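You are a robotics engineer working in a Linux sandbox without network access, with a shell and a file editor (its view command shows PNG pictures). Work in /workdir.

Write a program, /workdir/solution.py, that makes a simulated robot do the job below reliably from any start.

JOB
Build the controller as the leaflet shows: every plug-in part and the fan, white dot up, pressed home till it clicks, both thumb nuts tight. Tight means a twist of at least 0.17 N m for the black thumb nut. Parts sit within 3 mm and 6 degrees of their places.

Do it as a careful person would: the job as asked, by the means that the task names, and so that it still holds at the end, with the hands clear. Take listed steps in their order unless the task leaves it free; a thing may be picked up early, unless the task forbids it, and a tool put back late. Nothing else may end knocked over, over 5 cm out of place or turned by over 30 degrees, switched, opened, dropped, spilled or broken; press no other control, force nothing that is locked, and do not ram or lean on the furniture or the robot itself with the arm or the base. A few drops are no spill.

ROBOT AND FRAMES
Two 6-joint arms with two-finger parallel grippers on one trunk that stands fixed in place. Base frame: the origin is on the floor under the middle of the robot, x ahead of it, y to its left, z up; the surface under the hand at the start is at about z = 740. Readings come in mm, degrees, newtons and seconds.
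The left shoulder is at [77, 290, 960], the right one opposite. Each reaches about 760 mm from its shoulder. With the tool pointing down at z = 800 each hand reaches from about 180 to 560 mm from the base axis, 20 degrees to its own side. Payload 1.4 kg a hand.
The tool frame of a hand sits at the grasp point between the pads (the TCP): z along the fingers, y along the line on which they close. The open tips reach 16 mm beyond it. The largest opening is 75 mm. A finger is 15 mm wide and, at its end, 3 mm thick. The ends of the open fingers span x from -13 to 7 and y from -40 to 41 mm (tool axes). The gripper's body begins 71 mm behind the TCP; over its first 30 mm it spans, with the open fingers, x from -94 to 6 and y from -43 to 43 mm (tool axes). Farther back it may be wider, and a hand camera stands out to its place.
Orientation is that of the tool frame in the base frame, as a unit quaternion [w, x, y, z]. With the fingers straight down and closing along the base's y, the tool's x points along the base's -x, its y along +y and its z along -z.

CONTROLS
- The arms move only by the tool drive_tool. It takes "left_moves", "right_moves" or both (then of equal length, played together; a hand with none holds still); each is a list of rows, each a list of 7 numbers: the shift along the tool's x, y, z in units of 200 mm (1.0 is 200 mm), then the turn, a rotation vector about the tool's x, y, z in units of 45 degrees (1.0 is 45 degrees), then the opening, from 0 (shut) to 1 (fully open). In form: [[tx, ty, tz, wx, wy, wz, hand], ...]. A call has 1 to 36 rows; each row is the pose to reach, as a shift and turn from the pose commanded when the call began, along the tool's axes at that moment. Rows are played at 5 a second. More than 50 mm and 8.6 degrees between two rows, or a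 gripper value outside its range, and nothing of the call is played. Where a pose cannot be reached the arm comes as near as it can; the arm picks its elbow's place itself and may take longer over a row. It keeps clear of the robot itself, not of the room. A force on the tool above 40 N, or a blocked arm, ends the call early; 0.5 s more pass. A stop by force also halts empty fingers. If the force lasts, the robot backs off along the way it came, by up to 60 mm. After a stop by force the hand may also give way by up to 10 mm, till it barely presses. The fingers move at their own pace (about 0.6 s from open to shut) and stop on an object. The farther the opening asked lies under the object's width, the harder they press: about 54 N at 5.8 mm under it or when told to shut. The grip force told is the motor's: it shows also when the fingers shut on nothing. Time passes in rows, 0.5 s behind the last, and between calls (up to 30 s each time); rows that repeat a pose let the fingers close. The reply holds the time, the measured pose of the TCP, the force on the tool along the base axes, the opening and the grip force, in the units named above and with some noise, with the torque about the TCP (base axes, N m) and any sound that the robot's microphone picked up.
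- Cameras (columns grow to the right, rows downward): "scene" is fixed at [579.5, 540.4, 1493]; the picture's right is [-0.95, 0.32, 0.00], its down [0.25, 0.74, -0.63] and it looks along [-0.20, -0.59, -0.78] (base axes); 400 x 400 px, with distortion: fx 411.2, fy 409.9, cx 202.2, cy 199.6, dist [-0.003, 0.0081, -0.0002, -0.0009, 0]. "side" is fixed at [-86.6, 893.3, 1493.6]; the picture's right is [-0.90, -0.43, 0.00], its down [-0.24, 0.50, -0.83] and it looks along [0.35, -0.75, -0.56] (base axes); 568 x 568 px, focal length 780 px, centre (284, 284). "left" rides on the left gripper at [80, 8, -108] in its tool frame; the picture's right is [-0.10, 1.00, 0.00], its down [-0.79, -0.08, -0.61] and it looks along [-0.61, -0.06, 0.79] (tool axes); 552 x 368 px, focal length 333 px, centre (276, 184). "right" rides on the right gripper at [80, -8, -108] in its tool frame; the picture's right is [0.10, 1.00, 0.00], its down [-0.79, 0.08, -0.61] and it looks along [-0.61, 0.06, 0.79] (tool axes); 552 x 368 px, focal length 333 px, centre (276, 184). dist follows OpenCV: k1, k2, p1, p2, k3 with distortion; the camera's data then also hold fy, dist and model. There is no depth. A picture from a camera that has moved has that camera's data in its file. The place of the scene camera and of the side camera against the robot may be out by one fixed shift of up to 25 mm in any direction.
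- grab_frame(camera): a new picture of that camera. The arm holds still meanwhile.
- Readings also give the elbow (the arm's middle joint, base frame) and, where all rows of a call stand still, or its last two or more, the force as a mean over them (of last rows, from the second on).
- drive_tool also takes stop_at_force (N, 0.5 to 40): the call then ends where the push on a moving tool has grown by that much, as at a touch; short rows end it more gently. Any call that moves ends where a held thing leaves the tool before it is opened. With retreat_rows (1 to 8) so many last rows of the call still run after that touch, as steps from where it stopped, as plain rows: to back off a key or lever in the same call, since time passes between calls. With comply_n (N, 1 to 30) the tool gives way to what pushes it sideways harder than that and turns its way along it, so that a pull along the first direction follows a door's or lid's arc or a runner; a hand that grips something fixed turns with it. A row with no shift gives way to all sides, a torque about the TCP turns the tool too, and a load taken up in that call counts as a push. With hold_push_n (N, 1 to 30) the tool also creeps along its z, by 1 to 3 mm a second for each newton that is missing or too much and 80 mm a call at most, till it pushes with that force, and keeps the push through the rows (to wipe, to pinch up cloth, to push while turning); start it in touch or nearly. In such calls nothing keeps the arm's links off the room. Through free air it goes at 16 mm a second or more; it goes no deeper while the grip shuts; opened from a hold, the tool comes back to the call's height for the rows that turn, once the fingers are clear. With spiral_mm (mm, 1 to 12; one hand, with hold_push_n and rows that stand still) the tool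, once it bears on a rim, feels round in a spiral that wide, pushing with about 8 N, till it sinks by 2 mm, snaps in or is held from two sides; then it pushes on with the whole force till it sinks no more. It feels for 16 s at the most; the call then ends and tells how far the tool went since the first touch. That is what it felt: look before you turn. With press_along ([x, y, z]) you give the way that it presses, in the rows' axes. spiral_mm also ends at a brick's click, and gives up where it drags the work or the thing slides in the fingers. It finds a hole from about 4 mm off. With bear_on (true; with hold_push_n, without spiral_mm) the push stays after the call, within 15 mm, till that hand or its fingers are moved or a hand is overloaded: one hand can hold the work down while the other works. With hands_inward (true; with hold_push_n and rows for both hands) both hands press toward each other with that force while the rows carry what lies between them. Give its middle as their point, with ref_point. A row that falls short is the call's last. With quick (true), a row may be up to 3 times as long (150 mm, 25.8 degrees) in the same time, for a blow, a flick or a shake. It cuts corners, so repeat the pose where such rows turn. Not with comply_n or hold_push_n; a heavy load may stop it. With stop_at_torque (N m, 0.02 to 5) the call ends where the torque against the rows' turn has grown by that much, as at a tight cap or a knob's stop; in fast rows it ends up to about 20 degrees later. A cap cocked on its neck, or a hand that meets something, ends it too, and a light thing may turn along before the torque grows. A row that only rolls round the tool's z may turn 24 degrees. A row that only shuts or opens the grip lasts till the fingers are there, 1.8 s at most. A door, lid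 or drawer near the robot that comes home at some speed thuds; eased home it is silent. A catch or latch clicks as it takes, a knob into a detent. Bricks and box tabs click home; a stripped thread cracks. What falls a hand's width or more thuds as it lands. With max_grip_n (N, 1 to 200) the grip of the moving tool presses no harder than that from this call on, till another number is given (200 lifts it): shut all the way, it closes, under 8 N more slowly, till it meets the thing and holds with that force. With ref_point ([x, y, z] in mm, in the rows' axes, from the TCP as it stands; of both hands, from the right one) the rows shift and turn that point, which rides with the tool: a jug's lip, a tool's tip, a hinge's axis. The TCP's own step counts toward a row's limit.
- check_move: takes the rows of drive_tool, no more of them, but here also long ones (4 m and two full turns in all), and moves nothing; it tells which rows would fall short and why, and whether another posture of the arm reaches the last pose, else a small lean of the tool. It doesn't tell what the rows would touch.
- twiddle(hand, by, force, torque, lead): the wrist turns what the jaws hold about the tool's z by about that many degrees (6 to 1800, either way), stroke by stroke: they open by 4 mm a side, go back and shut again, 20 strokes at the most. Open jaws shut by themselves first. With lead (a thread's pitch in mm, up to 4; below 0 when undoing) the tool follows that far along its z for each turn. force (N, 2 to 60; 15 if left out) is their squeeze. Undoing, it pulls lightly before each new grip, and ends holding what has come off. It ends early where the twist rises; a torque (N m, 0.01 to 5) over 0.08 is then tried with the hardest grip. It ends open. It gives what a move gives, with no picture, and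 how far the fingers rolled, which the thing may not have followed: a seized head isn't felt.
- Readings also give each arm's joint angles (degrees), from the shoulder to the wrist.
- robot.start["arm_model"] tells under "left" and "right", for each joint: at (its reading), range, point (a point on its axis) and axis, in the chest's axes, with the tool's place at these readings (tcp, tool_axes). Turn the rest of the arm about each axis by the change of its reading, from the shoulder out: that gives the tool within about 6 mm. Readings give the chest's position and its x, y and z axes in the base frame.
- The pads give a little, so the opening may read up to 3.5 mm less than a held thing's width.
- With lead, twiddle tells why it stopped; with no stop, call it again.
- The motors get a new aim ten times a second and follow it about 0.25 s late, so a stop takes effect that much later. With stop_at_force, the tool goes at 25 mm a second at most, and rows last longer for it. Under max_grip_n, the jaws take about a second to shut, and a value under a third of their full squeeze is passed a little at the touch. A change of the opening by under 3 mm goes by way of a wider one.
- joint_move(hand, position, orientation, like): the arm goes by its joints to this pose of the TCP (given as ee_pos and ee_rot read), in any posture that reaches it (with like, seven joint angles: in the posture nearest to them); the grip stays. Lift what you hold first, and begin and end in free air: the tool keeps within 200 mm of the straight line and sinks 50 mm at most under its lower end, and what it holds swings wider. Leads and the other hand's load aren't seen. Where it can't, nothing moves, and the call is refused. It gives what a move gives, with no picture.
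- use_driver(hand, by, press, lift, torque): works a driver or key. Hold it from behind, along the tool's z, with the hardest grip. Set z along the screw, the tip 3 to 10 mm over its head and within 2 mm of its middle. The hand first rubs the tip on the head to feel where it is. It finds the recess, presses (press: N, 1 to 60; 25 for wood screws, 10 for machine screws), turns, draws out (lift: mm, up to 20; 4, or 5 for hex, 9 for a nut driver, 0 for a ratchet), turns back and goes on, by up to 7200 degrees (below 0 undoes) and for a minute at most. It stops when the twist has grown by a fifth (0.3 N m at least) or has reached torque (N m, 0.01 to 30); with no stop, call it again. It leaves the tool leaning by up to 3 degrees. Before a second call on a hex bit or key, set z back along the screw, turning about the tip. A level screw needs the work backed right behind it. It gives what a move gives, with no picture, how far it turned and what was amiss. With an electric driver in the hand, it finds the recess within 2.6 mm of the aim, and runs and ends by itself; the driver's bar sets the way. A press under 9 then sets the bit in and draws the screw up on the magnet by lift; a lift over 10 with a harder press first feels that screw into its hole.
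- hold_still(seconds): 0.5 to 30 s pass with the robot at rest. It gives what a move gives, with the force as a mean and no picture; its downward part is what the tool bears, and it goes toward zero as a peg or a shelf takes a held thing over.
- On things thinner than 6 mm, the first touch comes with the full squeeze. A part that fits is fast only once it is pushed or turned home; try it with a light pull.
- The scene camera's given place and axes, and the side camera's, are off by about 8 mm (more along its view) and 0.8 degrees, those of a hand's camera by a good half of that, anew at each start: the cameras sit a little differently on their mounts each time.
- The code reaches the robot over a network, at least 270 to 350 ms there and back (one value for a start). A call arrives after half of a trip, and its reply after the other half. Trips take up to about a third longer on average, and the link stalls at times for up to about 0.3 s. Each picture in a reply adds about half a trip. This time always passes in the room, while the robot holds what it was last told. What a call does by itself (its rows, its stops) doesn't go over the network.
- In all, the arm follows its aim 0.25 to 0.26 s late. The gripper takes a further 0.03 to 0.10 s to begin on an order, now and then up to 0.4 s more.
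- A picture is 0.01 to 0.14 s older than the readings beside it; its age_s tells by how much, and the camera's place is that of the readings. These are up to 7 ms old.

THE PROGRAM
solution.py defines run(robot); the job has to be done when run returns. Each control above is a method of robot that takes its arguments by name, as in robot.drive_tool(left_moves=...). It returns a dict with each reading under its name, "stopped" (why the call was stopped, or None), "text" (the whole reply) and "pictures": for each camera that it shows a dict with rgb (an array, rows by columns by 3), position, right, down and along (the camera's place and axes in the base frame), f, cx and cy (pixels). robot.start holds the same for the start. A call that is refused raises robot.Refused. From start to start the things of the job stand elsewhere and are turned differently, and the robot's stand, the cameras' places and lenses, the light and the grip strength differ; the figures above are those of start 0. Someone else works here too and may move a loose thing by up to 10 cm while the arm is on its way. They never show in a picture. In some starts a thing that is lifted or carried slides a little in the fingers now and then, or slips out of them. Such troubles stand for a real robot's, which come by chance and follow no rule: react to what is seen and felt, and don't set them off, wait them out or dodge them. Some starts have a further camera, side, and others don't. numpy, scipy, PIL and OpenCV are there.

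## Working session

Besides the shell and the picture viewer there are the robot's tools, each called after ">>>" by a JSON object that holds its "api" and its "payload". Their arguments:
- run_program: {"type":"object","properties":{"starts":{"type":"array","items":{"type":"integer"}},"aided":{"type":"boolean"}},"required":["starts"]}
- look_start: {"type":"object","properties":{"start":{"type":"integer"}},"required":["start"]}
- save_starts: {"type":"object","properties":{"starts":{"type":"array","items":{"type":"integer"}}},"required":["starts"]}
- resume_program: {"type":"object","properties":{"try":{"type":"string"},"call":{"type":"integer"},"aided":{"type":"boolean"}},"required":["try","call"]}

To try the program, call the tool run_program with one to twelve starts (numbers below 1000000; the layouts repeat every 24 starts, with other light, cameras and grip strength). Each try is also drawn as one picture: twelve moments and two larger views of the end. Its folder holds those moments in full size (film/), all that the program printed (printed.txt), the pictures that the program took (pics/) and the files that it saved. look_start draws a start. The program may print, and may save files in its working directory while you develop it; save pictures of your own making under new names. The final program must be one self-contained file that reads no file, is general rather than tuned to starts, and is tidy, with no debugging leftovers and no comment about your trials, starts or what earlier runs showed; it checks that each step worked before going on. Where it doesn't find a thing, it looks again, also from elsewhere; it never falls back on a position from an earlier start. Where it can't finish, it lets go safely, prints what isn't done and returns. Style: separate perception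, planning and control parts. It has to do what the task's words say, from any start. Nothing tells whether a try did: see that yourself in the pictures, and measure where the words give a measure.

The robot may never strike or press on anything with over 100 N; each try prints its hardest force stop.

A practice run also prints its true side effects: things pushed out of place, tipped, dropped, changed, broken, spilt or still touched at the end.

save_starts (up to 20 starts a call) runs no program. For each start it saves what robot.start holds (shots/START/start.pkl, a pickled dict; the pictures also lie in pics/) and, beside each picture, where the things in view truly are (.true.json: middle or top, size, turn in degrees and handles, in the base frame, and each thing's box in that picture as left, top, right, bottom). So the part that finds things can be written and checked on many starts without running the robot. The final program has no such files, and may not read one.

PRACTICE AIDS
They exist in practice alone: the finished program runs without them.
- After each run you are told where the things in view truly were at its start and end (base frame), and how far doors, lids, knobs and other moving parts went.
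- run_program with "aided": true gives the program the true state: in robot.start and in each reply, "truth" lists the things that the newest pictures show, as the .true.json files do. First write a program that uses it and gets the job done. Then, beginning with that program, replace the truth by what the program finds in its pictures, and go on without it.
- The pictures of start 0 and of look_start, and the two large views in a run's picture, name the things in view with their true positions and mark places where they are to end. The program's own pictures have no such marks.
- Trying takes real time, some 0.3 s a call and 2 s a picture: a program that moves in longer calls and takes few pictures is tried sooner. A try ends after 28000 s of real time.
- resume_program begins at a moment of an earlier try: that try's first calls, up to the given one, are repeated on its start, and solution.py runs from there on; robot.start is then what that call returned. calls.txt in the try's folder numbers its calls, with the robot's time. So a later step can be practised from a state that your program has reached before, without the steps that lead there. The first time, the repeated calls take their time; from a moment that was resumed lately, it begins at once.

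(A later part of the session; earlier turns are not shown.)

```bash
cd /workdir/dev; wc -l src/*; cat src/00_head.py src/10_geometry.py src/20_arm.py
```

```text
    12 src/00_head.py
   221 src/10_geometry.py
   100 src/20_arm.py
   128 src/30_shapes.py
   240 src/40_edges.py
   189 src/45_search.py
   202 src/50_world.py
   211 src/55_finder.py
   325 src/60_planning.py
   134 src/70_control.py
   375 src/75_arms.py
    91 src/80_job.py
  2228 total
"""Builds the sorter controller as its leaflet shows.

Layout of this file: geometry, the arms' kinematics, shapes of the things, perception, planning, control, the job.
Lengths are in mm and angles in degrees; a pose is a 4 x 4 matrix.
"""
import functools
import itertools
import re

import cv2
import numpy as np

# ======================================================================================================================
# Geometry
# ======================================================================================================================

RAD = np.pi / 180
UP = np.array([0.0, 0.0, 1.0])


def rot(vector):
    return cv2.Rodrigues(np.asarray(vector, float) * RAD)[0]


def rx(angle):
    return rot([angle, 0, 0])


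def ry(angle):
    return rot([0, angle, 0])


def rz(angle):
    return rot([0, 0, angle])


def rotvec(R):
    v = np.array([R[2, 1] - R[1, 2], R[0, 2] - R[2, 0], R[1, 0] - R[0, 1]]) / 2
    s, c = np.linalg.norm(v), (np.trace(R) - 1) / 2
    if s < 1e-4:
        return v / RAD if c > 0 else cv2.Rodrigues(np.ascontiguousarray(R))[0].ravel() / RAD
    return v * (np.arctan2(s, c) / s / RAD)


def pose(R=None, p=(0, 0, 0)):
    T = np.eye(4)
    T[:3, 3] = p
    if R is not None:
        T[:3, :3] = R
    return T


def shift(x=0.0, y=0.0, z=0.0):
    return pose(None, (x, y, z))


def about(R, point):
    """A rotation about a point."""
    return pose(R, point - R @ point)


def flat(x, y, z, yaw):
    return pose(rz(yaw), (x, y, z))


def inv(T):
    return pose(T[:3, :3].T, -T[:3, :3].T @ T[:3, 3])


def apply(T, points):
    return np.asarray(points, float) @ T[:3, :3].T + T[:3, 3]


def apply_each(poses, points):
    """The points as each of a stack of poses carries them."""
    return points @ poses[:, :3, :3].transpose(0, 2, 1) + poses[:, None, :3, 3]


def twist(T):
    """Shift and rotation vector of a pose, as six numbers."""
    return np.r_[T[:3, 3], rotvec(T[:3, :3])]


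def untwist(x):
    return pose(rot(x[3:]), x[:3])


def skew(v):
    return np.array([[0, -v[2], v[1]], [v[2], 0, -v[0]], [-v[1], v[0], 0]])


def adjoint(T):
    """Carries a small twist from the frame T into the frame in which T is given."""
    A = np.zeros((6, 6))
    A[:3, :3] = A[3:, 3:] = T[:3, :3]
    A[:3, 3:] = skew(T[:3, 3]) @ T[:3, :3] * RAD
    return A


def spread(*sigmas, frame=None):
    """The covariance of a twist with these standard deviations; `frame` is the rotation into the axes they refer to."""
    R = np.kron(np.eye(2), np.eye(3) if frame is None else frame[:3, :3])
    return R.T @ np.diag(np.square(sigmas, dtype=float)) @ R


def unit(v):
    v = np.asarray(v, float)
    return v / np.maximum(np.linalg.norm(v, axis=-1, keepdims=True), 1e-12)


def wrap(angle, period=360.0):
    return (angle + period / 2) % period - period / 2


def yaw_of(T):
    return np.arctan2(T[1, 0], T[0, 0]) / RAD


def angle_between(a, b):
    return np.arccos(np.clip(unit(a) @ unit(b), -1, 1)) / RAD


def turn_onto(a, b):
    """The shortest rotation that takes direction a to direction b."""
    axis = np.cross(a, b)
    if np.linalg.norm(axis) < 1e-9:
        axis = np.cross(a, [0.3, 0.5, 0.8])
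    return rot(unit(axis) * angle_between(a, b))


def blend(A, B, share):
    return pose(A[:3, :3] @ rot(share * rotvec(A[:3, :3].T @ B[:3, :3])), A[:3, 3] + share * (B[:3, 3] - A[:3, 3]))


def from_quaternion(q):
    w, x, y, z = unit(q)
    return np.eye(3) + 2 * w * skew([x, y, z]) + 2 * skew([x, y, z]) @ skew([x, y, z])


class Solid:
    """A convex solid spanned by two matching rings of corners."""

    def __init__(self, ring_a, ring_b, stuff):
        n = len(ring_a)
        self.stuff = stuff
        self.corners = np.array([*ring_a, *ring_b], float)
        faces = [list(range(n)), list(range(n, 2 * n))] + [[i, (i + 1) % n, n + (i + 1) % n, n + i] for i in range(n)]
        middle = self.corners.mean(0)
        self.planes = []
        for face in faces:
            ring = self.corners[face]
            normal = unit(np.cross(ring, np.roll(ring, -1, 0)).sum(0))
            normal *= np.sign(normal @ (ring.mean(0) - middle))
            self.planes.append([*normal, (ring @ normal).max()])
        self.edges = []
        for i in range(n):
            j = (i + 1) % n
            self.edges += [(i, j, 0, 2 + i), (n + i, n + j, 1, 2 + i), (j, n + j, 2 + i, 2 + j)]


def prism(outline, z0, z1, stuff):
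    return Solid([(x, y, z0) for x, y in outline], [(x, y, z1) for x, y in outline], stuff)


def box(x, y, length, width, z0, z1, stuff):
    return prism([(x + i * length / 2, y + j * width / 2) for i, j in ((1, 1), (-1, 1), (-1, -1), (1, -1))], z0, z1, stuff)


def rod(x, y, diameter, z0, z1, stuff, sides=16, turn=0.0):
    angles = np.arange(sides) * 2 * np.pi / sides + turn * RAD
    return prism(np.c_[x + diameter / 2 * np.cos(angles), y + diameter / 2 * np.sin(angles)], z0, z1, stuff)


def walls(x, y, length, width, thickness, z0, z1, stuff, funnel=0.0):
    """Four walls round an opening; their tops slope inward by the depth of the funnel."""
    section = ((0, z0), (thickness, z0), (thickness, z1 - funnel), (0, z1))
    solids = []
    for s in (1, -1):
        solids.append(Solid(*[[(x + e * length / 2, y + s * (width / 2 - d), z) for d, z in section] for e in (1, -1)], stuff))
        solids.append(Solid(*[[(x + s * (length / 2 - d), y + e * width / 2, z) for d, z in section] for e in (1, -1)], stuff))
    return solids


class Shape:
    """A rigid thing made of convex solids."""

    def __init__(self, solids):
        self.solids = solids
        self.stuff = np.array([s.stuff for s in solids] + [OTHER])
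        self.corners = np.vstack([s.corners for s in solids])
        self.planes = np.vstack([s.planes for s in solids])
        self.first_plane = np.cumsum([0] + [len(s.planes) for s in solids])[:-1]
        self.first_corner = np.cumsum([0] + [len(s.corners) for s in solids])[:-1]
        self.edges = np.vstack([np.array(s.edges) + [c, c, p, p] for s, c, p in zip(solids, self.first_corner, self.first_plane)])
        self.edge_owner = np.concatenate([np.full(len(s.edges), k) for k, s in enumerate(solids)])
        self.low, self.high = self.corners.min(0), self.corners.max(0)
        self.middle = (self.low + self.high) / 2
        self.radius = np.linalg.norm(self.high - self.middle)

    def points(self):
        """Points along all edges, a few millimetres apart."""
        a, b = self.corners[self.edges[:, 0]], self.corners[self.edges[:, 1]]
        step = np.clip(self.radius / 30, 2.5, 6)
        points = np.vstack([self.corners] + [np.linspace(p, q, int(np.linalg.norm(q - p) / step) + 2) for p, q in zip(a, b)])
        return points[np.unique(np.round(points / step), axis=0, return_index=True)[1]]

    def cast(self, origin, rays):
        """For each ray from the origin: the solid that it hits first (-1 for none), and at which multiple of the ray."""
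        slope = (self.planes[:, :3] @ rays.T).astype(np.float32)
        slope[np.abs(slope) < 1e-9] = 1e-9
        t = (self.planes[:, 3] - self.planes[:, :3] @ origin).astype(np.float32)[:, None] / slope
        enter = np.maximum.reduceat(np.where(slope < 0, t, -np.inf), self.first_plane)
        leave = np.minimum.reduceat(np.where(slope > 0, t, np.inf), self.first_plane)
        enter[(enter > leave) | (enter < 0)] = np.inf
        depth = enter.min(0)
        return np.where(np.isfinite(depth), enter.argmin(0), -1), depth

    def distance(self, points):
        """A lower bound of each point's distance from the shape; below zero inside."""
        planes, listed = self.planes.astype(np.float32), points.reshape(-1, 3).astype(np.float32)
        least = np.full(len(listed), np.inf, np.float32)
        for some in np.split(planes, self.first_plane[1:]):
            np.minimum(least, (some[:, :3] @ listed.T - some[:, 3:]).max(0), out=least)
        return least.reshape(points.shape[:-1])


def resting(shape, R, x, y, ground):
    """The pose of a shape that is turned by R, with its middle over (x, y) and its lowest corner on the ground."""
    middle = R @ shape.middle
    return pose(R, (x - middle[0], y - middle[1], ground - (shape.corners @ R[2]).min()))


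# ======================================================================================================================
# The arms' kinematics
# ======================================================================================================================

HANDS = ('left', 'right')
SIDE = {'left': 1, 'right': -1}
DOWN = np.diag([-1.0, 1.0, -1.0])
SHOULDER = {hand: np.array([60, 300 * SIDE[hand], 960.0]) for hand in HANDS}
SQUARE_POSTURE = np.array([0, 0, 90, 90, 90, 0.0])
JOINT_LOW = np.array([-100, -70, 27, -84, 12, -113.0])
JOINT_HIGH = np.array([110, 110, 160, 84, 168, 113.0])
WRIST_IN_TOOL = np.array([-44.0, 0.0, -166.3])
UPPER_ARM, FOREARM, WRIST_LINK = 264.0, np.array([245.0, 0.0, 60.0]), 74.0
FULL_OPENING = 75.0
ARM_STIFFNESS = 3.1


def joint_axes(hand):
    s = SIDE[hand]
    return np.array([[0, 0, -s], [0, 1, 0], [0, 1, 0], [0, 1, 0], [s, 0, 0], [0, 0, s]], float)


def link_frames(hand, joints):
    """The frames behind the six joints, and last the tool's."""
    offsets = (SHOULDER[hand], [20, 0, 0], [0, 0, UPPER_ARM], FOREARM, [0, 0, -WRIST_LINK], [0, 0, 0])
    T, frames = np.eye(4), []
    for axis, offset, angle in zip(joint_axes(hand), offsets, joints - SQUARE_POSTURE):
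        T = T @ pose(rot(axis * angle), offset)
        frames.append(T)
    return frames + [T @ pose(DOWN, -DOWN @ WRIST_IN_TOOL)]


def tool_pose(hand, joints):
    return link_frames(hand, joints)[-1]


def joints_for(hand, T):
    """The joint angles (elbow up) that put the tool at a pose, or at each of a stack; the arm is straight if it is too far."""
    s, M = SIDE[hand], T[..., :3, :3] @ DOWN
    wrist = T[..., :3, 3] + T[..., :3, :3] @ WRIST_IN_TOOL - SHOULDER[hand]
    heading = np.arctan2(wrist[..., 1], wrist[..., 0])
    cos, sin = np.cos(heading)[..., None], np.sin(heading)[..., None]
    ahead, across = cos * M[..., 0, :] + sin * M[..., 1, :], cos * M[..., 1, :] - sin * M[..., 0, :]
    pitch = np.arctan2(ahead[..., 2], M[..., 2, 2])
    swing, roll = np.arcsin(np.clip(-across[..., 2], -1, 1)), np.arctan2(across[..., 0], across[..., 1])
    out = np.hypot(wrist[..., 0], wrist[..., 1]) - 20 + WRIST_LINK * np.sin(pitch)
    rise = wrist[..., 2] + WRIST_LINK * np.cos(pitch)
    span, forearm = np.hypot(out, rise), np.linalg.norm(FOREARM)
    shoulder = np.arctan2(out, rise) - np.arccos(np.clip((UPPER_ARM ** 2 + span ** 2 - forearm ** 2) / (2 * UPPER_ARM * span), -1, 1))
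    elbow = np.arccos(np.clip((span ** 2 - UPPER_ARM ** 2 - forearm ** 2) / (2 * UPPER_ARM * forearm), -1, 1))
    elbow = elbow - np.arctan2(FOREARM[0], FOREARM[2])
    return SQUARE_POSTURE + np.stack([-s * heading, shoulder, elbow, pitch - shoulder - elbow, s * swing, s * roll], -1) / RAD


def strain(joints):
    """Near 0 for an easy posture, about 1 at a joint's limit, infinite beyond it."""
    room = np.minimum(joints - JOINT_LOW, JOINT_HIGH - joints)
    return np.where(room.min(-1) >= 0, np.exp(-np.maximum(room, 0) / [10, 10, 14, 7, 10, 8]).sum(-1), np.inf)


def camera_mount(hand):
    """The hand camera's nominal pose in the tool frame."""
    along = unit([-0.6095, -0.0595 * SIDE[hand], 0.7905])
    right = unit([-along[1] / along[0], 1, 0])
    return pose(np.array([right, np.cross(along, right), along]).T, [79.7, 7.8 * SIDE[hand], -107.8])


class ArmModel:
    """Tells where a hand truly is at given joint readings.

    Its errors: six lasting joint offsets, six that pass with the posture, a twist of the shoulder and one of the hand."""

    SIGMAS = np.array([2.0] * 6 + [0.2] * 6 + [2, 2, 2, 0.4, 0.4, 0.4] + [1.2, 1.2, 1.2, 0.3, 0.3, 0.3])
    PASSING = slice(6, 12)

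    def __init__(self, hand):
        self.hand = hand
        self.errors = np.zeros(len(self.SIGMAS))
        self.eye = camera_mount(hand)

    def terms(self):
        lasting, passing, shoulder, wrist = self.errors.reshape(4, 6)
        return shift(*SHOULDER[self.hand]) @ untwist(shoulder) @ shift(*-SHOULDER[self.hand]), lasting + passing, untwist(wrist)

    def true_pose(self, joints):
        stand, offsets, wrist = self.terms()
        return stand @ tool_pose(self.hand, joints + offsets) @ wrist

    def joints_for(self, T):
        stand, offsets, wrist = self.terms()
        joints = joints_for(self.hand, inv(stand) @ T @ inv(wrist))
        return np.where(joints[..., 2:3] > 14, joints - offsets, 0.0)

    def jacobian(self, joints):
        """The tool's twist, in its own frame, for a change of each error."""
        *frames, tool = link_frames(self.hand, joints + self.terms()[1])
        turns = np.array([adjoint(inv(tool) @ frame)[:, 3:] @ axis for frame, axis in zip(frames, joint_axes(self.hand))]).T
        return np.hstack([turns, turns, adjoint(inv(tool) @ shift(*SHOULDER[self.hand])), np.eye(6)])
```

```bash
cd /workdir/dev; cat src/60_planning.py
```

```text
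# ======================================================================================================================
# Planning
# ======================================================================================================================

HOVER = 40.0
FINGER_PLAY = 4.0
# Hands on their way keep above this, for things that may have been put down unseen.
LOW_AIR = Shape([box(500, 0, 700, 1200, TABLE_TOP, TABLE_TOP + 30, OTHER)])


class Step:
    """A thing is to sit at `seat` in its parent's frame. It meets the posts or its socket when it is `rim` above that.

    If it seems to be more than `play` too high, it has caught on something, such as the shoulder of a post."""

    def __init__(self, name, parent, seat, play=4.0):
        self.kind, self.parent, self.seat, self.play = KINDS[name], parent, shift(*seat), play
        self.on_posts, self.screwed = parent == 'base', name == 'nut'
        self.rim = POST_TOP - seat[2] - self.kind.shape.low[2] if self.on_posts else SOCKET_HEIGHT - seat[2]

    def goal(self, world):
        return world.one(self.parent).pose @ self.seat

    def is_met(self, world, thing):
        """Whether the thing is seen in its place. The more often it has been put there, the more the pictures may be off."""
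        off, corners = inv(self.goal(world)) @ thing.pose, thing.shape.corners
        rise = np.abs(apply(off, corners) - corners)[:, 2].max()
        return np.linalg.norm(off[:2, 3]) < 2.8 and rise < self.play + 0.5 * max(len(thing.failures) - 1, 0)


BOARD_LEVEL = STANDOFF + BOARD_THICKNESS
BRIDGE_LEVEL = BOARD_LEVEL + SPACER_LENGTH + BRIDGE_THICKNESS
LEAFLET = [Step('board', 'base', (0, 0, BOARD_LEVEL)),
           *[Step(name, 'board', (x, y, 1)) for name, x, y in SOCKETS],
           *[Step('spacer', 'base', (x, y, BOARD_LEVEL)) for x, y in POSTS],
           Step('bridge', 'base', (0, POSTS[0][1], BRIDGE_LEVEL), play=2.2),
           *[Step('nut', 'base', (x, y, BRIDGE_LEVEL)) for x, y in POSTS],
           Step('fan', 'bridge', (0, 0, 1))]


def clearance(shape, poses, obstacles, enough=15.0):
    """How far a shape at each of the poses stays from the table and the obstacles, as far as that is under `enough`."""
    corners, backward = apply_each(poses, shape.corners), np.linalg.inv(poses)
    least = np.minimum(corners[..., 2].min(1) - TABLE_TOP, enough)
    for other, T in obstacles:
        near = shape.distance(apply_each(backward, apply(T, [other.middle])))[:, 0] < other.radius + enough
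        near &= least > -5
        if near.any():
            points = apply(T, other.points)
            least[near] = np.minimum(least[near], other.distance(apply(inv(T), corners[near])).min(1))
            for solid, own in zip(shape.solids, np.split(corners[near], shape.first_corner[1:], 1)):
                inside = ((points > own.min((0, 1)) - enough) & (points < own.max((0, 1)) + enough)).all(1)
                if inside.any():
                    planes = (np.array(solid.planes) * [1, 1, 1, -1] @ backward[near]).astype(np.float32)
                    gaps = planes[..., :3] @ points[inside].T.astype(np.float32) + planes[..., 3:]
                    least[near] = np.minimum(least[near], gaps.max(1).min(1))
    return least


def raised(tools, height):
    """Tool poses drawn back upward, in the plane of the fingers."""
    closing = tools[..., :3, 1]
    above = tools.copy()
    above[..., :3, 3] += unit(UP - closing * closing[..., 2:]) * height
    return above


class Grasps:
    """The ways to pinch a kind of thing: the tool's `poses` in the thing's frame, the `widths`, and how poor each is.

    Grasps with the same rotation form a group, for which its leader stands in rough reckonings."""

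    def __init__(self, kind):
        found = []
        for axes, x, y, length, width, bottom, top in kind.holds:
            middle, size = np.array([x, y, (bottom + top) / 2]), np.array([length, width, top - bottom])
            for axis, sign in itertools.product(axes, (1, -1) if len(kind.symmetries) == 1 else (1,)):
                found += [(T, width, flaw + 0.7 * (axis == kind.weak_axis))
                          for T, width, flaw in self.round_block(kind.shape, middle, size, sign * np.eye(3)['xy'.index(axis)])]
        self.poses, self.widths, self.flaws = (np.array(column) for column in zip(*sorted(found, key=lambda grasp: grasp[2])))
        rotations = np.round(self.poses[:, :3, :3].reshape(-1, 9) * 100).astype(int)
        _, self.leaders, self.groups = np.unique(rotations, axis=0, return_index=True, return_inverse=True)

    @staticmethod
    def round_block(shape, middle, size, closing):
        width, face_size = abs(closing @ size), size * (1 - np.abs(closing))
        cells = (np.arange(24) + 0.5) / 24 - 0.5
        face = middle + np.array([[u, u, v] for u in cells for v in cells]) * face_size
        cell_area = face_size[:2].sum() * face_size[2] / len(face)
        poses, flaws = [], []
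        for pitch in range(-180, 180, 5):
            R = np.array([np.cross(closing, -UP), closing, -UP]).T @ ry(pitch)
            x, _, z = (face @ R).T
            for depth, aside in itertools.product((4.5, 7, 10, 14), (0, -3, 3)):
                behind = z.min() + depth - z
                across = x - x[behind > 0].mean() - aside
                padded = (behind > 1) & (across < 5.5) & (across > -3.5 - 0.85 * behind)
                if padded.sum() * cell_area > 7:
                    poses.append(pose(R, R @ [x[behind > 0].mean() + aside, middle @ closing, z.min() + depth - 16]))
                    lever = np.linalg.norm((face[padded].mean(0) - middle)[:2])
                    flaws.append(3 / np.sqrt(padded.sum() * cell_area / 4) + 0.015 * lever ** 2 + 0.01 * aside ** 2)
        fingers = hand_shape(width + 0.6)

        def free(tools):
            return np.minimum(fingers.distance(apply_each(np.linalg.inv(tools), shape.points)).min(1),
                              shape.distance(apply_each(tools, fingers.corners)).min(1)) > 0.2

        flaws = flaws + 0.4 * ~free(np.array(poses) @ shift(z=3))
        return [(T, width, flaw) for T, flaw, ok in zip(poses, flaws, free(np.array(poses))) if ok]


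grasps_of = functools.lru_cache(None)(Grasps)


@functools.lru_cache(64)
def above_ground(kind, up):
    """Which grasps, under each symmetry, come from above when `up` (in the thing's frame) points upward."""
    grasps, up = grasps_of(kind), np.array(up)
    ups = np.einsum('j,sgjk->sgk', up, (kind.symmetries[:, None] @ grasps.poses)[..., :3, :])
    lowest = (ups[..., :3] @ hand_shape(16).corners.T).min(-1) + ups[..., 3] - (kind.shape.corners @ up).min()
    return (ups[..., 2] < -0.4) & (np.abs(ups[..., 1]) < 0.75), lowest > 0.5


class Stop:
    """A pose at which a thing is taken up or set down, with the cost of doing so by each hand with each grasp.

    The costs are rough until it is checked. If the thing truly lies `askew` to the pose, the fingers need more `play`."""

    def __init__(self, world, thing, T, rise=HOVER, askew=0.0):
        self.world, self.thing, self.pose, self.rise, self.checked = world, thing, T, rise, False
        self.grasps, self.askew, self.play = grasps_of(thing.kind), askew, FINGER_PLAY + round(askew / 8)
        self.upright = T[2, 2] > (0 if thing.kind.large else 0.997) and not askew
        self.usable, clear = above_ground(thing.kind, tuple(T[2, :3].round(3)))
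        rough = self.posture_costs(self.tools(self.grasps.leaders))[..., self.grasps.groups.ravel()]
        self.costs = np.where(self.usable & clear, rough, np.inf)

    def tools(self, which=slice(None)):
        return (self.pose @ self.thing.kind.symmetries)[:, None] @ self.grasps.poses[which]

    def posture_costs(self, tools):
        strains = [np.maximum(strain(arm.joints_for(tools)), strain(arm.joints_for(raised(tools, self.rise)))) for arm in self.world.arms.values()]
        return (1.5 * np.array(strains) + 2 * (1 + tools[..., 2, 2])).astype(np.float32)

    def check(self):
        """Reckons each grasp, with the cost of coming close to the things around, and of being like one that has failed."""
        tools, obstacles = self.tools(), self.world.obstacles([self.thing])
        self.costs[:], self.checked = np.inf, True
        self.costs[:, self.usable] = self.posture_costs(tools[self.usable])
        for width in np.unique(self.grasps.widths):
            which = np.isfinite(self.costs).any(0) & (self.grasps.widths == width)
            if which.any():
                room = clearance(hand_shape(width, self.play), tools[which], obstacles, 8)
                self.costs[:, which] += np.where(room > -2.5, 3 * np.exp(-room / 1.5), np.inf)
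        for hand, tool in self.thing.failures:
            alike = (tools[..., :3, :3] * tool[:3, :3]).sum((-1, -2)) > 1 + 2 * np.cos(20 * RAD)
            self.costs[HANDS.index(hand)] += 1.5 * (alike & (np.linalg.norm(tools[..., :3, 3] - tool[:3, 3], axis=-1) < 30))
        return self

    def best(self):
        return self.costs.min(1)

    def turn(self, k, grasp):
        """The thing's own symmetry under which this hand has this grasp best."""
        return self.thing.kind.symmetries[self.costs[k, :, grasp].argmin()]


class Transfer:
    """One carry: the hand takes the thing at thing.pose @ take @ grasp and brings it to target @ leave @ grasp."""

    def __init__(self, start, end, k, grasp, final):
        self.thing, self.hand, self.final, self.target = start.thing, HANDS[k], final, end.pose
        self.grasp, self.width = start.grasps.poses[grasp], start.grasps.widths[grasp]
        self.opening, self.widest = self.width + 2 * start.play, self.width + 2 + start.askew / 4
        self.take, self.leave = inv(self.thing.pose) @ start.pose @ start.turn(k, grasp), end.turn(k, grasp)


class Planner:
    REGRASP_COST = 3.0

    def __init__(self, world):
        self.world = world

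    def transfer(self, thing, step):
        """The next carry toward the step's goal, or None. If need be the hand comes askew, and its pads turn the thing into line."""
        end = Stop(self.world, thing, step.goal(self.world), step.rim + 18).check()
        starts = [Stop(self.world, thing, thing.pose).check()]
        if starts[0].best().min() > 6 and not thing.kind.large:
            outward = unit(thing.middle * [1, 1, 0])
            starts += [Stop(self.world, thing, about(rot(roll * outward + yaw * UP), thing.middle) @ thing.pose, askew=np.hypot(roll, yaw)).check()
                       for roll, yaw in itertools.product((0, 16, -16, 30, -30), repeat=2) if roll or yaw]
        starts.sort(key=lambda start: start.best().min() + start.askew / 6)
        return next(filter(None, (self.first_carry(start, end, step.screwed) for start in starts[:3])), None)

    def first_carry(self, start, end, screwed):
        """The first carry on the cheapest way, which may lead over free spots; None if there is no way.

        The last carry sets out from an upright thing, so that its tilt in the fingers is known."""
        thing, grasps, flaws = start.thing, start.grasps, start.grasps.flaws.astype(np.float32)
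        taking, finishing = start.best() + flaws, end.best() + flaws
        if screwed:
            lean, roll = np.arccos(np.clip(-grasps.poses[:, 2, 2], -1, 1)) / RAD, np.isfinite(end.costs).mean(1)
            centred = np.linalg.norm(grasps.poses[:, :2, 3] + 11 * grasps.poses[:, :2, 2], axis=1) < 2
            finishing += np.where(centred & (lean < 21) & (roll > 0.2), 12 * (0.63 - roll) + np.sqrt(lean) / 2, np.inf)
        direct = (taking + finishing).min() if start.upright else np.inf
        stops = self.way_stations(thing) if np.isfinite(taking.min()) and direct > self.REGRASP_COST + 2.5 else []
        costs = np.array([stop.best() for stop in stops], np.float32).reshape((-1,) + taking.shape)
        as_last = np.array([0 if stop.upright else np.inf for stop in stops], np.float32)
        while True:
            onward, rests = [finishing], []
            for penalty in (as_last, 0, 0, 0) if stops else ():
                rests.append((costs + (flaws + onward[-1])).min((1, 2)) + self.REGRASP_COST + penalty)
                onward.append((costs + rests[-1][:, None, None]).min(0))
            totals = [direct] + [(taking + cost).min() for cost in onward[1:]]
            if not np.isfinite(min(totals)):
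                return None
            way, here = [], taking
            for level in range(int(np.argmin(totals)), -1, -1):
                k, grasp = np.unravel_index((here + onward[level]).argmin(), here.shape)
                index = (costs[:, k, grasp] + rests[level - 1]).argmin() if level else None
                way.append((index, k, grasp))
                here = costs[index] + flaws if level else None
            unchecked = {index for index, _, _ in way[:-1] if not stops[index].checked}
            if not unchecked:
                index, k, grasp = way[0]
                return Transfer(start, end if index is None else stops[index], k, grasp, index is None)
            for index in unchecked:
                costs[index] = stops[index].check().best()

    def way_stations(self, thing):
        """Ways to set a thing down for a new grip: upright, and also on its side unless it is upright already."""
        kind = thing.kind
        turns = [rz(yaw) for yaw in np.arange(0, 360 / len(kind.symmetries), 30)]
        if thing.pose[2, 2] < 0.7:
            sides = [rx(90)] if len(kind.symmetries) > 2 else [rx(90), rx(-90) if len(kind.symmetries) == 1 else ry(90)]
            turns += [rz(yaw) @ side for side in sides for yaw in range(0, 360, 45)]
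        return [Stop(self.world, thing, resting(thing.shape, R, *spot)) for spot in self.free_spots(thing) for R in turns]

    def free_spots(self, thing, count=8):
        """Spots (x, y, ground) in easy reach, some way apart, with room around them."""
        world, radius = self.world, thing.shape.radius
        grid = np.array(list(itertools.product(range(330, 570, 10), range(-400, 401, 10))))
        spots = np.c_[grid, world.ground(grid)]
        room = np.where(np.abs(world.inside_mat(spots)) > 0.8 * radius + 4, radius + 40, 0)
        for shape, T in world.obstacles([thing]) + world.rests:
            for solid in shape.solids:
                corners = apply(T, solid.corners)
                if corners[:, 2].max() > TABLE_TOP + MAT_THICKNESS + 2:
                    outline = cv2.convexHull(corners[:, :2].astype(np.float32))
                    room = np.minimum(room, [-cv2.pointPolygonTest(outline, spot, True) for spot in grid.tolist()])
        far = np.sort([np.linalg.norm(grid - SHOULDER[hand][:2], axis=1) for hand in HANDS], 0)
        merit = np.where(room > radius + 8, room - 0.06 * np.maximum(far[1] - 480, 0) - 0.2 * np.maximum(far[0] - 450, 0), -np.inf)
        chosen = []
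        while len(chosen) < count and np.isfinite(merit.max()):
            chosen.append(spots[merit.argmax()])
            merit[np.linalg.norm(spots - chosen[-1], axis=1) < 80] = -np.inf
        return chosen

    def viewpoint(self, target, distance, earlier, prefer):
        """A hand and tool pose that show the target above the fingertips, from another side than the `earlier` cameras."""
        world, choices = self.world, []
        obstacles = world.obstacles()
        turns = np.array([pose(rz(yaw) @ rx(roll) @ ry(pitch) @ DOWN)
                          for yaw in range(-180, 180, 20) for pitch in range(-50, 31, 10) for roll in (-20, 0, 20)])
        for hand in HANDS:
            arm = world.arms[hand]
            ray = arm.eye[:3, :3] @ unit([0, -0.27, 1])
            tools = turns.copy()
            tools[:, :3, 3] = target - turns[:, :3, :3] @ (arm.eye[:3, 3] + distance * ray)
            sight = turns[:, :3, :3] @ ray
            cost = strain(arm.joints_for(tools)) + ((np.arccos(-sight[:, 2]) / RAD - 28) / 22) ** 2 + 0.5 * (hand != prefer)
            for camera in earlier:
                cost += 2 * np.exp(-(np.arccos(np.clip(sight @ unit(target - camera[:3, 3]), -1, 1)) / RAD / 28) ** 2)
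            some = [k for k in np.argsort(cost)[:40] if np.isfinite(cost[k])]
            if some:
                room = clearance(hand_shape(FULL_OPENING / 2, FULL_OPENING / 4), tools[some], obstacles + [(LOW_AIR, np.eye(4))], 25)
                line = target - sight[some, None] * np.arange(20, distance, 4)[:, None]
                hidden = np.min([np.full(len(some), 9.0)] + [shape.distance(apply(inv(T), line)).min(1) for shape, T in obstacles], 0) < 5
                choices += [(cost[k] + 1.5 * h + 3 * (r < 24), hand, tools[k]) for k, r, h in zip(some, room, hidden) if r > 12]
        return min(choices, key=lambda choice: choice[0])[1:] if choices else (None, None)

    def suits(self, hand, thing, T, width):
        """Whether the hand can bring the thing to T as it holds it now."""
        tools = (T @ inv(thing.grip))[None]
        room = clearance(hand_shape(round(width), FINGER_PLAY), tools, self.world.obstacles(), 8)
        return room[0] > -3.5 and np.isfinite(strain(self.world.arms[hand].joints_for(tools))[0])

    def roll_range(self, hand, thing, T):
        """The widest span of turns about its axis through which the hand can take the thing at T: (lowest, highest)."""
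        yaws = np.arange(-360, 360, 5.0)
        tools = np.array([T @ pose(rz(yaw)) @ inv(thing.grip) for yaw in yaws])
        usable = np.isfinite(strain(self.world.arms[hand].joints_for(tools)))
        usable &= clearance(hand_shape(25, FINGER_PLAY), tools, self.world.fixtures, 20) > 15
        spans = [span for span in np.split(np.arange(len(yaws)), np.flatnonzero(np.diff(usable)) + 1) if usable[span[0]]]
        span = max(spans, key=len, default=[0])
        return yaws[span[0]] + 5, yaws[span[-1]] - 5

    def route(self, hand, start, end, opening):
        """Postures from start to end, close enough together for the robot, that arch over whatever is in the way."""
        arm, load, obstacles = self.world.arms[hand], self.world.load_of(hand), self.world.obstacles() + [(LOW_AIR, np.eye(4))]
        best = None
        for lean, fold in ((0, 0), (4, 0), (8, 0), (13, 0), (19, 4), (26, 10), (34, 20)):
            def posture(share):
                joints = start + share * (end - start)
                arch = np.sin(np.pi * share) ** 0.6 if 0 < share < 1 else 0.0
                joints = joints + arch * np.array([0, -lean, fold, lean - fold, 0, 0])
                return np.clip(joints, np.minimum(JOINT_LOW, np.minimum(start, end)), np.maximum(JOINT_HIGH, np.maximum(start, end)))
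            fine = np.array([posture(share) for share in np.linspace(0, 1, 61)])
            tools = np.array([arm.true_pose(joints) for joints in fine])
            room = clearance(hand_shape(round(opening), 3), tools, obstacles, 25)
            if load:
                room = np.minimum(room, clearance(load.shape, tools @ load.grip, obstacles, 25))
            from_start, to_end = (np.linalg.norm(tools[:, :3, 3] - tools[k, :3, 3], axis=1) for k in (0, -1))
            wanted = np.minimum(22, np.minimum(room[0] - 2 + 0.2 * from_start, room[-1] - 2 + 0.2 * to_end))
            lack = (wanted - room).max()
            if best is None or lack < best[0]:
                best = lack, fine, tools
            if lack <= 0:
                break
        _, fine, tools = best
        steps = [twist(inv(a) @ b) for a, b in zip(tools, tools[1:])]
        progress = np.cumsum([0] + [max(np.linalg.norm(s[:3]) / 38, np.linalg.norm(s[3:]) / 7.5, 1e-6) for s in steps])
        marks = np.linspace(0, progress[-1], int(progress[-1]) + 2)[1:]
        return np.array([np.interp(marks, progress, column) for column in fine.T]).T
```

```bash
cd /workdir/dev; cat src/70_control.py src/80_job.py
```

```text
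# ======================================================================================================================
# Control
# ======================================================================================================================

class Mishap(Exception):
    """Something went wrong that a new attempt may mend."""


class Defeat(Exception):
    """The job cannot go on."""


class Link:
    """Passes calls to the robot, keeps its latest readings and counts the clicks that it has heard."""

    def __init__(self, robot):
        self.robot, self.reply, self.clicks = robot, robot.start, 0

    def call(self, name, **arguments):
        try:
            self.reply = getattr(self.robot, name)(**arguments)
        except self.robot.Refused as refusal:
            raise Mishap(f'the robot refused a call: {refusal}') from refusal
        self.clicks += bool(re.search(r'heard:.*(snap|click)', self.reply['text']))
        return self.reply


class Hand:
    """Moves one hand to true poses, by way of its arm's model. `aim` is the pose that the robot was last told."""

    def __init__(self, link, world, name):
        self.link, self.world, self.name, self.arm = link, world, name, world.arms[name]
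        self.opening, self.aim = FULL_OPENING, self.reading
        self.reported_mount = camera_mount(name)

    @property
    def reading(self):
        return pose(from_quaternion(self.link.reply[self.name + '_ee_rot']), self.link.reply[self.name + '_ee_pos'])

    @property
    def joints(self):
        return joints_for(self.name, self.reading)

    @property
    def pose(self):
        return self.arm.true_pose(self.joints)

    @property
    def width(self):
        return float(self.link.reply[self.name + '_grip_width'])

    @property
    def give(self):
        """How far the arm bends upward, unseen by its readings, under the force with which it presses."""
        return max(self.link.reply[self.name + '_wrist_force'][2], 0) / ARM_STIFFNESS

    @property
    def torque(self):
        """How hard the load resists being turned clockwise, as seen from above."""
        return float(self.link.reply[self.name + '_ft_torque'][2])

    def reading_at(self, T):
        """What the robot reads when the tool is truly at T."""
        joints = self.arm.joints_for(T)
        return tool_pose(self.name, joints) if joints.any() else self.reading @ inv(self.pose) @ T

    def play(self, aims, **options):
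        """Drives through poses as the robot reads them; True if nothing stopped it."""
        for first in range(0, len(aims), 36):
            some, backward = aims[first:first + 36], inv(self.aim)
            rows = [[*(twist(backward @ T) / ([200] * 3 + [45] * 3)).tolist(), self.opening / FULL_OPENING] for T in some]
            reply = self.link.call('drive_tool', **{self.name + '_moves': rows}, **options)
            on_track = not reply['stopped'] and 'hold_push_n' not in options and 'out of reach' not in reply['text']
            self.aim = some[-1] if on_track else self.reading
            if self.world.load_of(self.name) and self.opening == 0 and self.width < 1.5:
                raise Mishap('a thing has slipped out of the fingers')
            if reply['stopped']:
                return False
        return True

    def set_opening(self, opening, **options):
        self.opening = float(np.clip(opening, 0, FULL_OPENING))
        self.play([self.aim], **options)

    def line(self, T, step=25.0):
        """Moves straight to T; the aim keeps its present lead over the soft arm."""
        start, lead = self.pose, inv(self.reading) @ self.aim
        way = twist(inv(start) @ T)
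        count = int(max(np.linalg.norm(way[:3]) / step, np.linalg.norm(way[3:]) / 6)) + 1
        return self.play([self.reading_at(blend(start, T, k / count)) @ lead for k in range(1, count + 1)])

    def miss(self, T):
        """How far the tool is from T, in mm; a degree counts as 1.5 mm."""
        return np.linalg.norm(twist(inv(self.pose) @ T) * [1, 1, 1, 1.5, 1.5, 1.5])

    def settle(self, T, tolerance=0.8, rounds=2):
        """Trims the aim till the soft arm has truly come to T. Returns by how much it misses."""
        for _ in range(rounds):
            miss = self.miss(T)
            gain = min(1, 12 / miss) if miss > 4 else 0.55
            if miss < tolerance or not self.play([self.aim @ untwist(gain * twist(inv(self.reading) @ self.reading_at(T)))]):
                break
        return self.miss(T)

    def move(self, T, tolerance, step=25.0):
        """Moves straight to a pose in free air. Returns by how much it misses."""
        return self.settle(T, tolerance, 3) if self.line(T, step) else self.miss(T)

    def follow(self, postures):
        return self.play([tool_pose(self.name, joints) for joints in postures])

    def relax(self):
        """In free air, a reading far from the aim means that the robot has been told another pose than was thought."""
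        lag = twist(inv(self.aim) @ self.reading)
        if np.linalg.norm(lag[:3]) > 4 or np.linalg.norm(lag[3:]) > 1:
            self.aim = self.reading

    def picture(self, data=None):
        picture = Picture(data or self.link.robot.grab_frame(camera=self.name)['pictures'][self.name])
        picture.hand, picture.opening = self.name, self.width
        picture.joints = joints_for(self.name, picture.camera @ inv(self.reported_mount))
        return picture

    def push(self, force, moves=(np.eye(4),) * 5, **options):
        """Creeps downward till the tool pushes with that force, while it makes small moves (given in the room's frame)."""
        here = self.pose
        backward = inv(self.reading_at(here))
        along = unit((backward @ self.reading_at(shift(z=-5) @ here))[:3, 3])
        aims = [self.aim @ backward @ self.reading_at(move @ here) for move in moves]
        if self.play(aims, hold_push_n=force, press_along=along.tolist(), **options) and 'spiral_mm' not in options:
            self.aim = aims[-1] @ shift(*along * ((inv(aims[-1]) @ self.reading)[:3, 3] @ along + 2))
        return self.link.reply




# ======================================================================================================================
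# The job
# ======================================================================================================================

class Job:
    ATTEMPTS = 12

    def __init__(self, robot):
        self.arms = Arms(robot)
        self.world, self.scout, self.fitter = self.arms.world, Scout(self.arms), Fitter(self.arms)
        self.open_steps = list(LEAFLET)

    def prepare(self):
        for hand in self.arms.hands.values():
            self.arms.calibrate(hand)
        self.scout.survey()

    def build(self):
        while self.open_steps:
            self.install(self.open_steps[0])
            self.open_steps.pop(0)

    def install(self, step):
        trouble = 'it did not come to sit in its place'
        for _ in range(self.ATTEMPTS):
            try:
                if self.attempt(step):
                    return
            except Mishap as mishap:
                trouble = str(mishap)
                print(f'Trying again: {trouble}.')
                self.recover()
        raise Defeat(trouble)

    def attempt(self, step):
        """Carries a thing one stage toward its place; True once it is seen or felt to sit there."""
        world, thing = self.world, self.scout.fetch(step.kind, step.goal(self.world)[:2, 3])
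        if step.on_posts and not step.screwed and step.is_met(world, thing):
            world.build_in(thing, world.one(step.parent), step.seat)
            return True
        transfer = self.arms.planner.transfer(thing, step)
        if transfer is None:
            thing.failures.append((HANDS[0], np.eye(4)))
            raise Mishap(f'there is no way to take the {step.kind.name}')
        self.fitter.pick(transfer)
        if not transfer.final:
            self.fitter.set_down(transfer.target @ transfer.leave)
            return False
        turn = self.fitter.mount(step, transfer.leave)
        if step.on_posts and not step.screwed:
            if not thing.confirmed:
                self.scout.confirm(thing, 230)
            if thing.misses > 1 or not step.is_met(world, thing):
                return False
        world.build_in(thing, world.one(step.parent), step.seat @ turn)
        return True

    def recover(self):
        """Empties the hands, and finds what has been dropped or shifted."""
        for _ in range(3):
            try:
                lost = self.fitter.recover()
                if lost:
                    self.scout.search(lost)
                if all(thing.misses for thing in self.world.assembly()):
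                    self.scout.update(self.world.assembly()[-1])
                return
            except Mishap as mishap:
                print(f'While making good: {mishap}.')
        raise Defeat('the hands could not be freed')

    def wind_up(self):
        """Leaves both hands empty and clear of the work."""
        for action in (self.fitter.put_down_here, *[functools.partial(self.arms.park, hand) for hand in self.arms.hands.values()]):
            try:
                action()
            except Mishap as mishap:
                print(f'While clearing the hands: {mishap}.')


def run(robot):
    job = Job(robot)
    try:
        job.prepare()
        job.build()
    except (Defeat, Mishap) as reason:
        print(f'Stopped, because {reason}.')
    job.wind_up()
    print('Not done: ' + ', '.join(step.kind.name for step in job.open_steps) if job.open_steps else 'The controller is built.')
```

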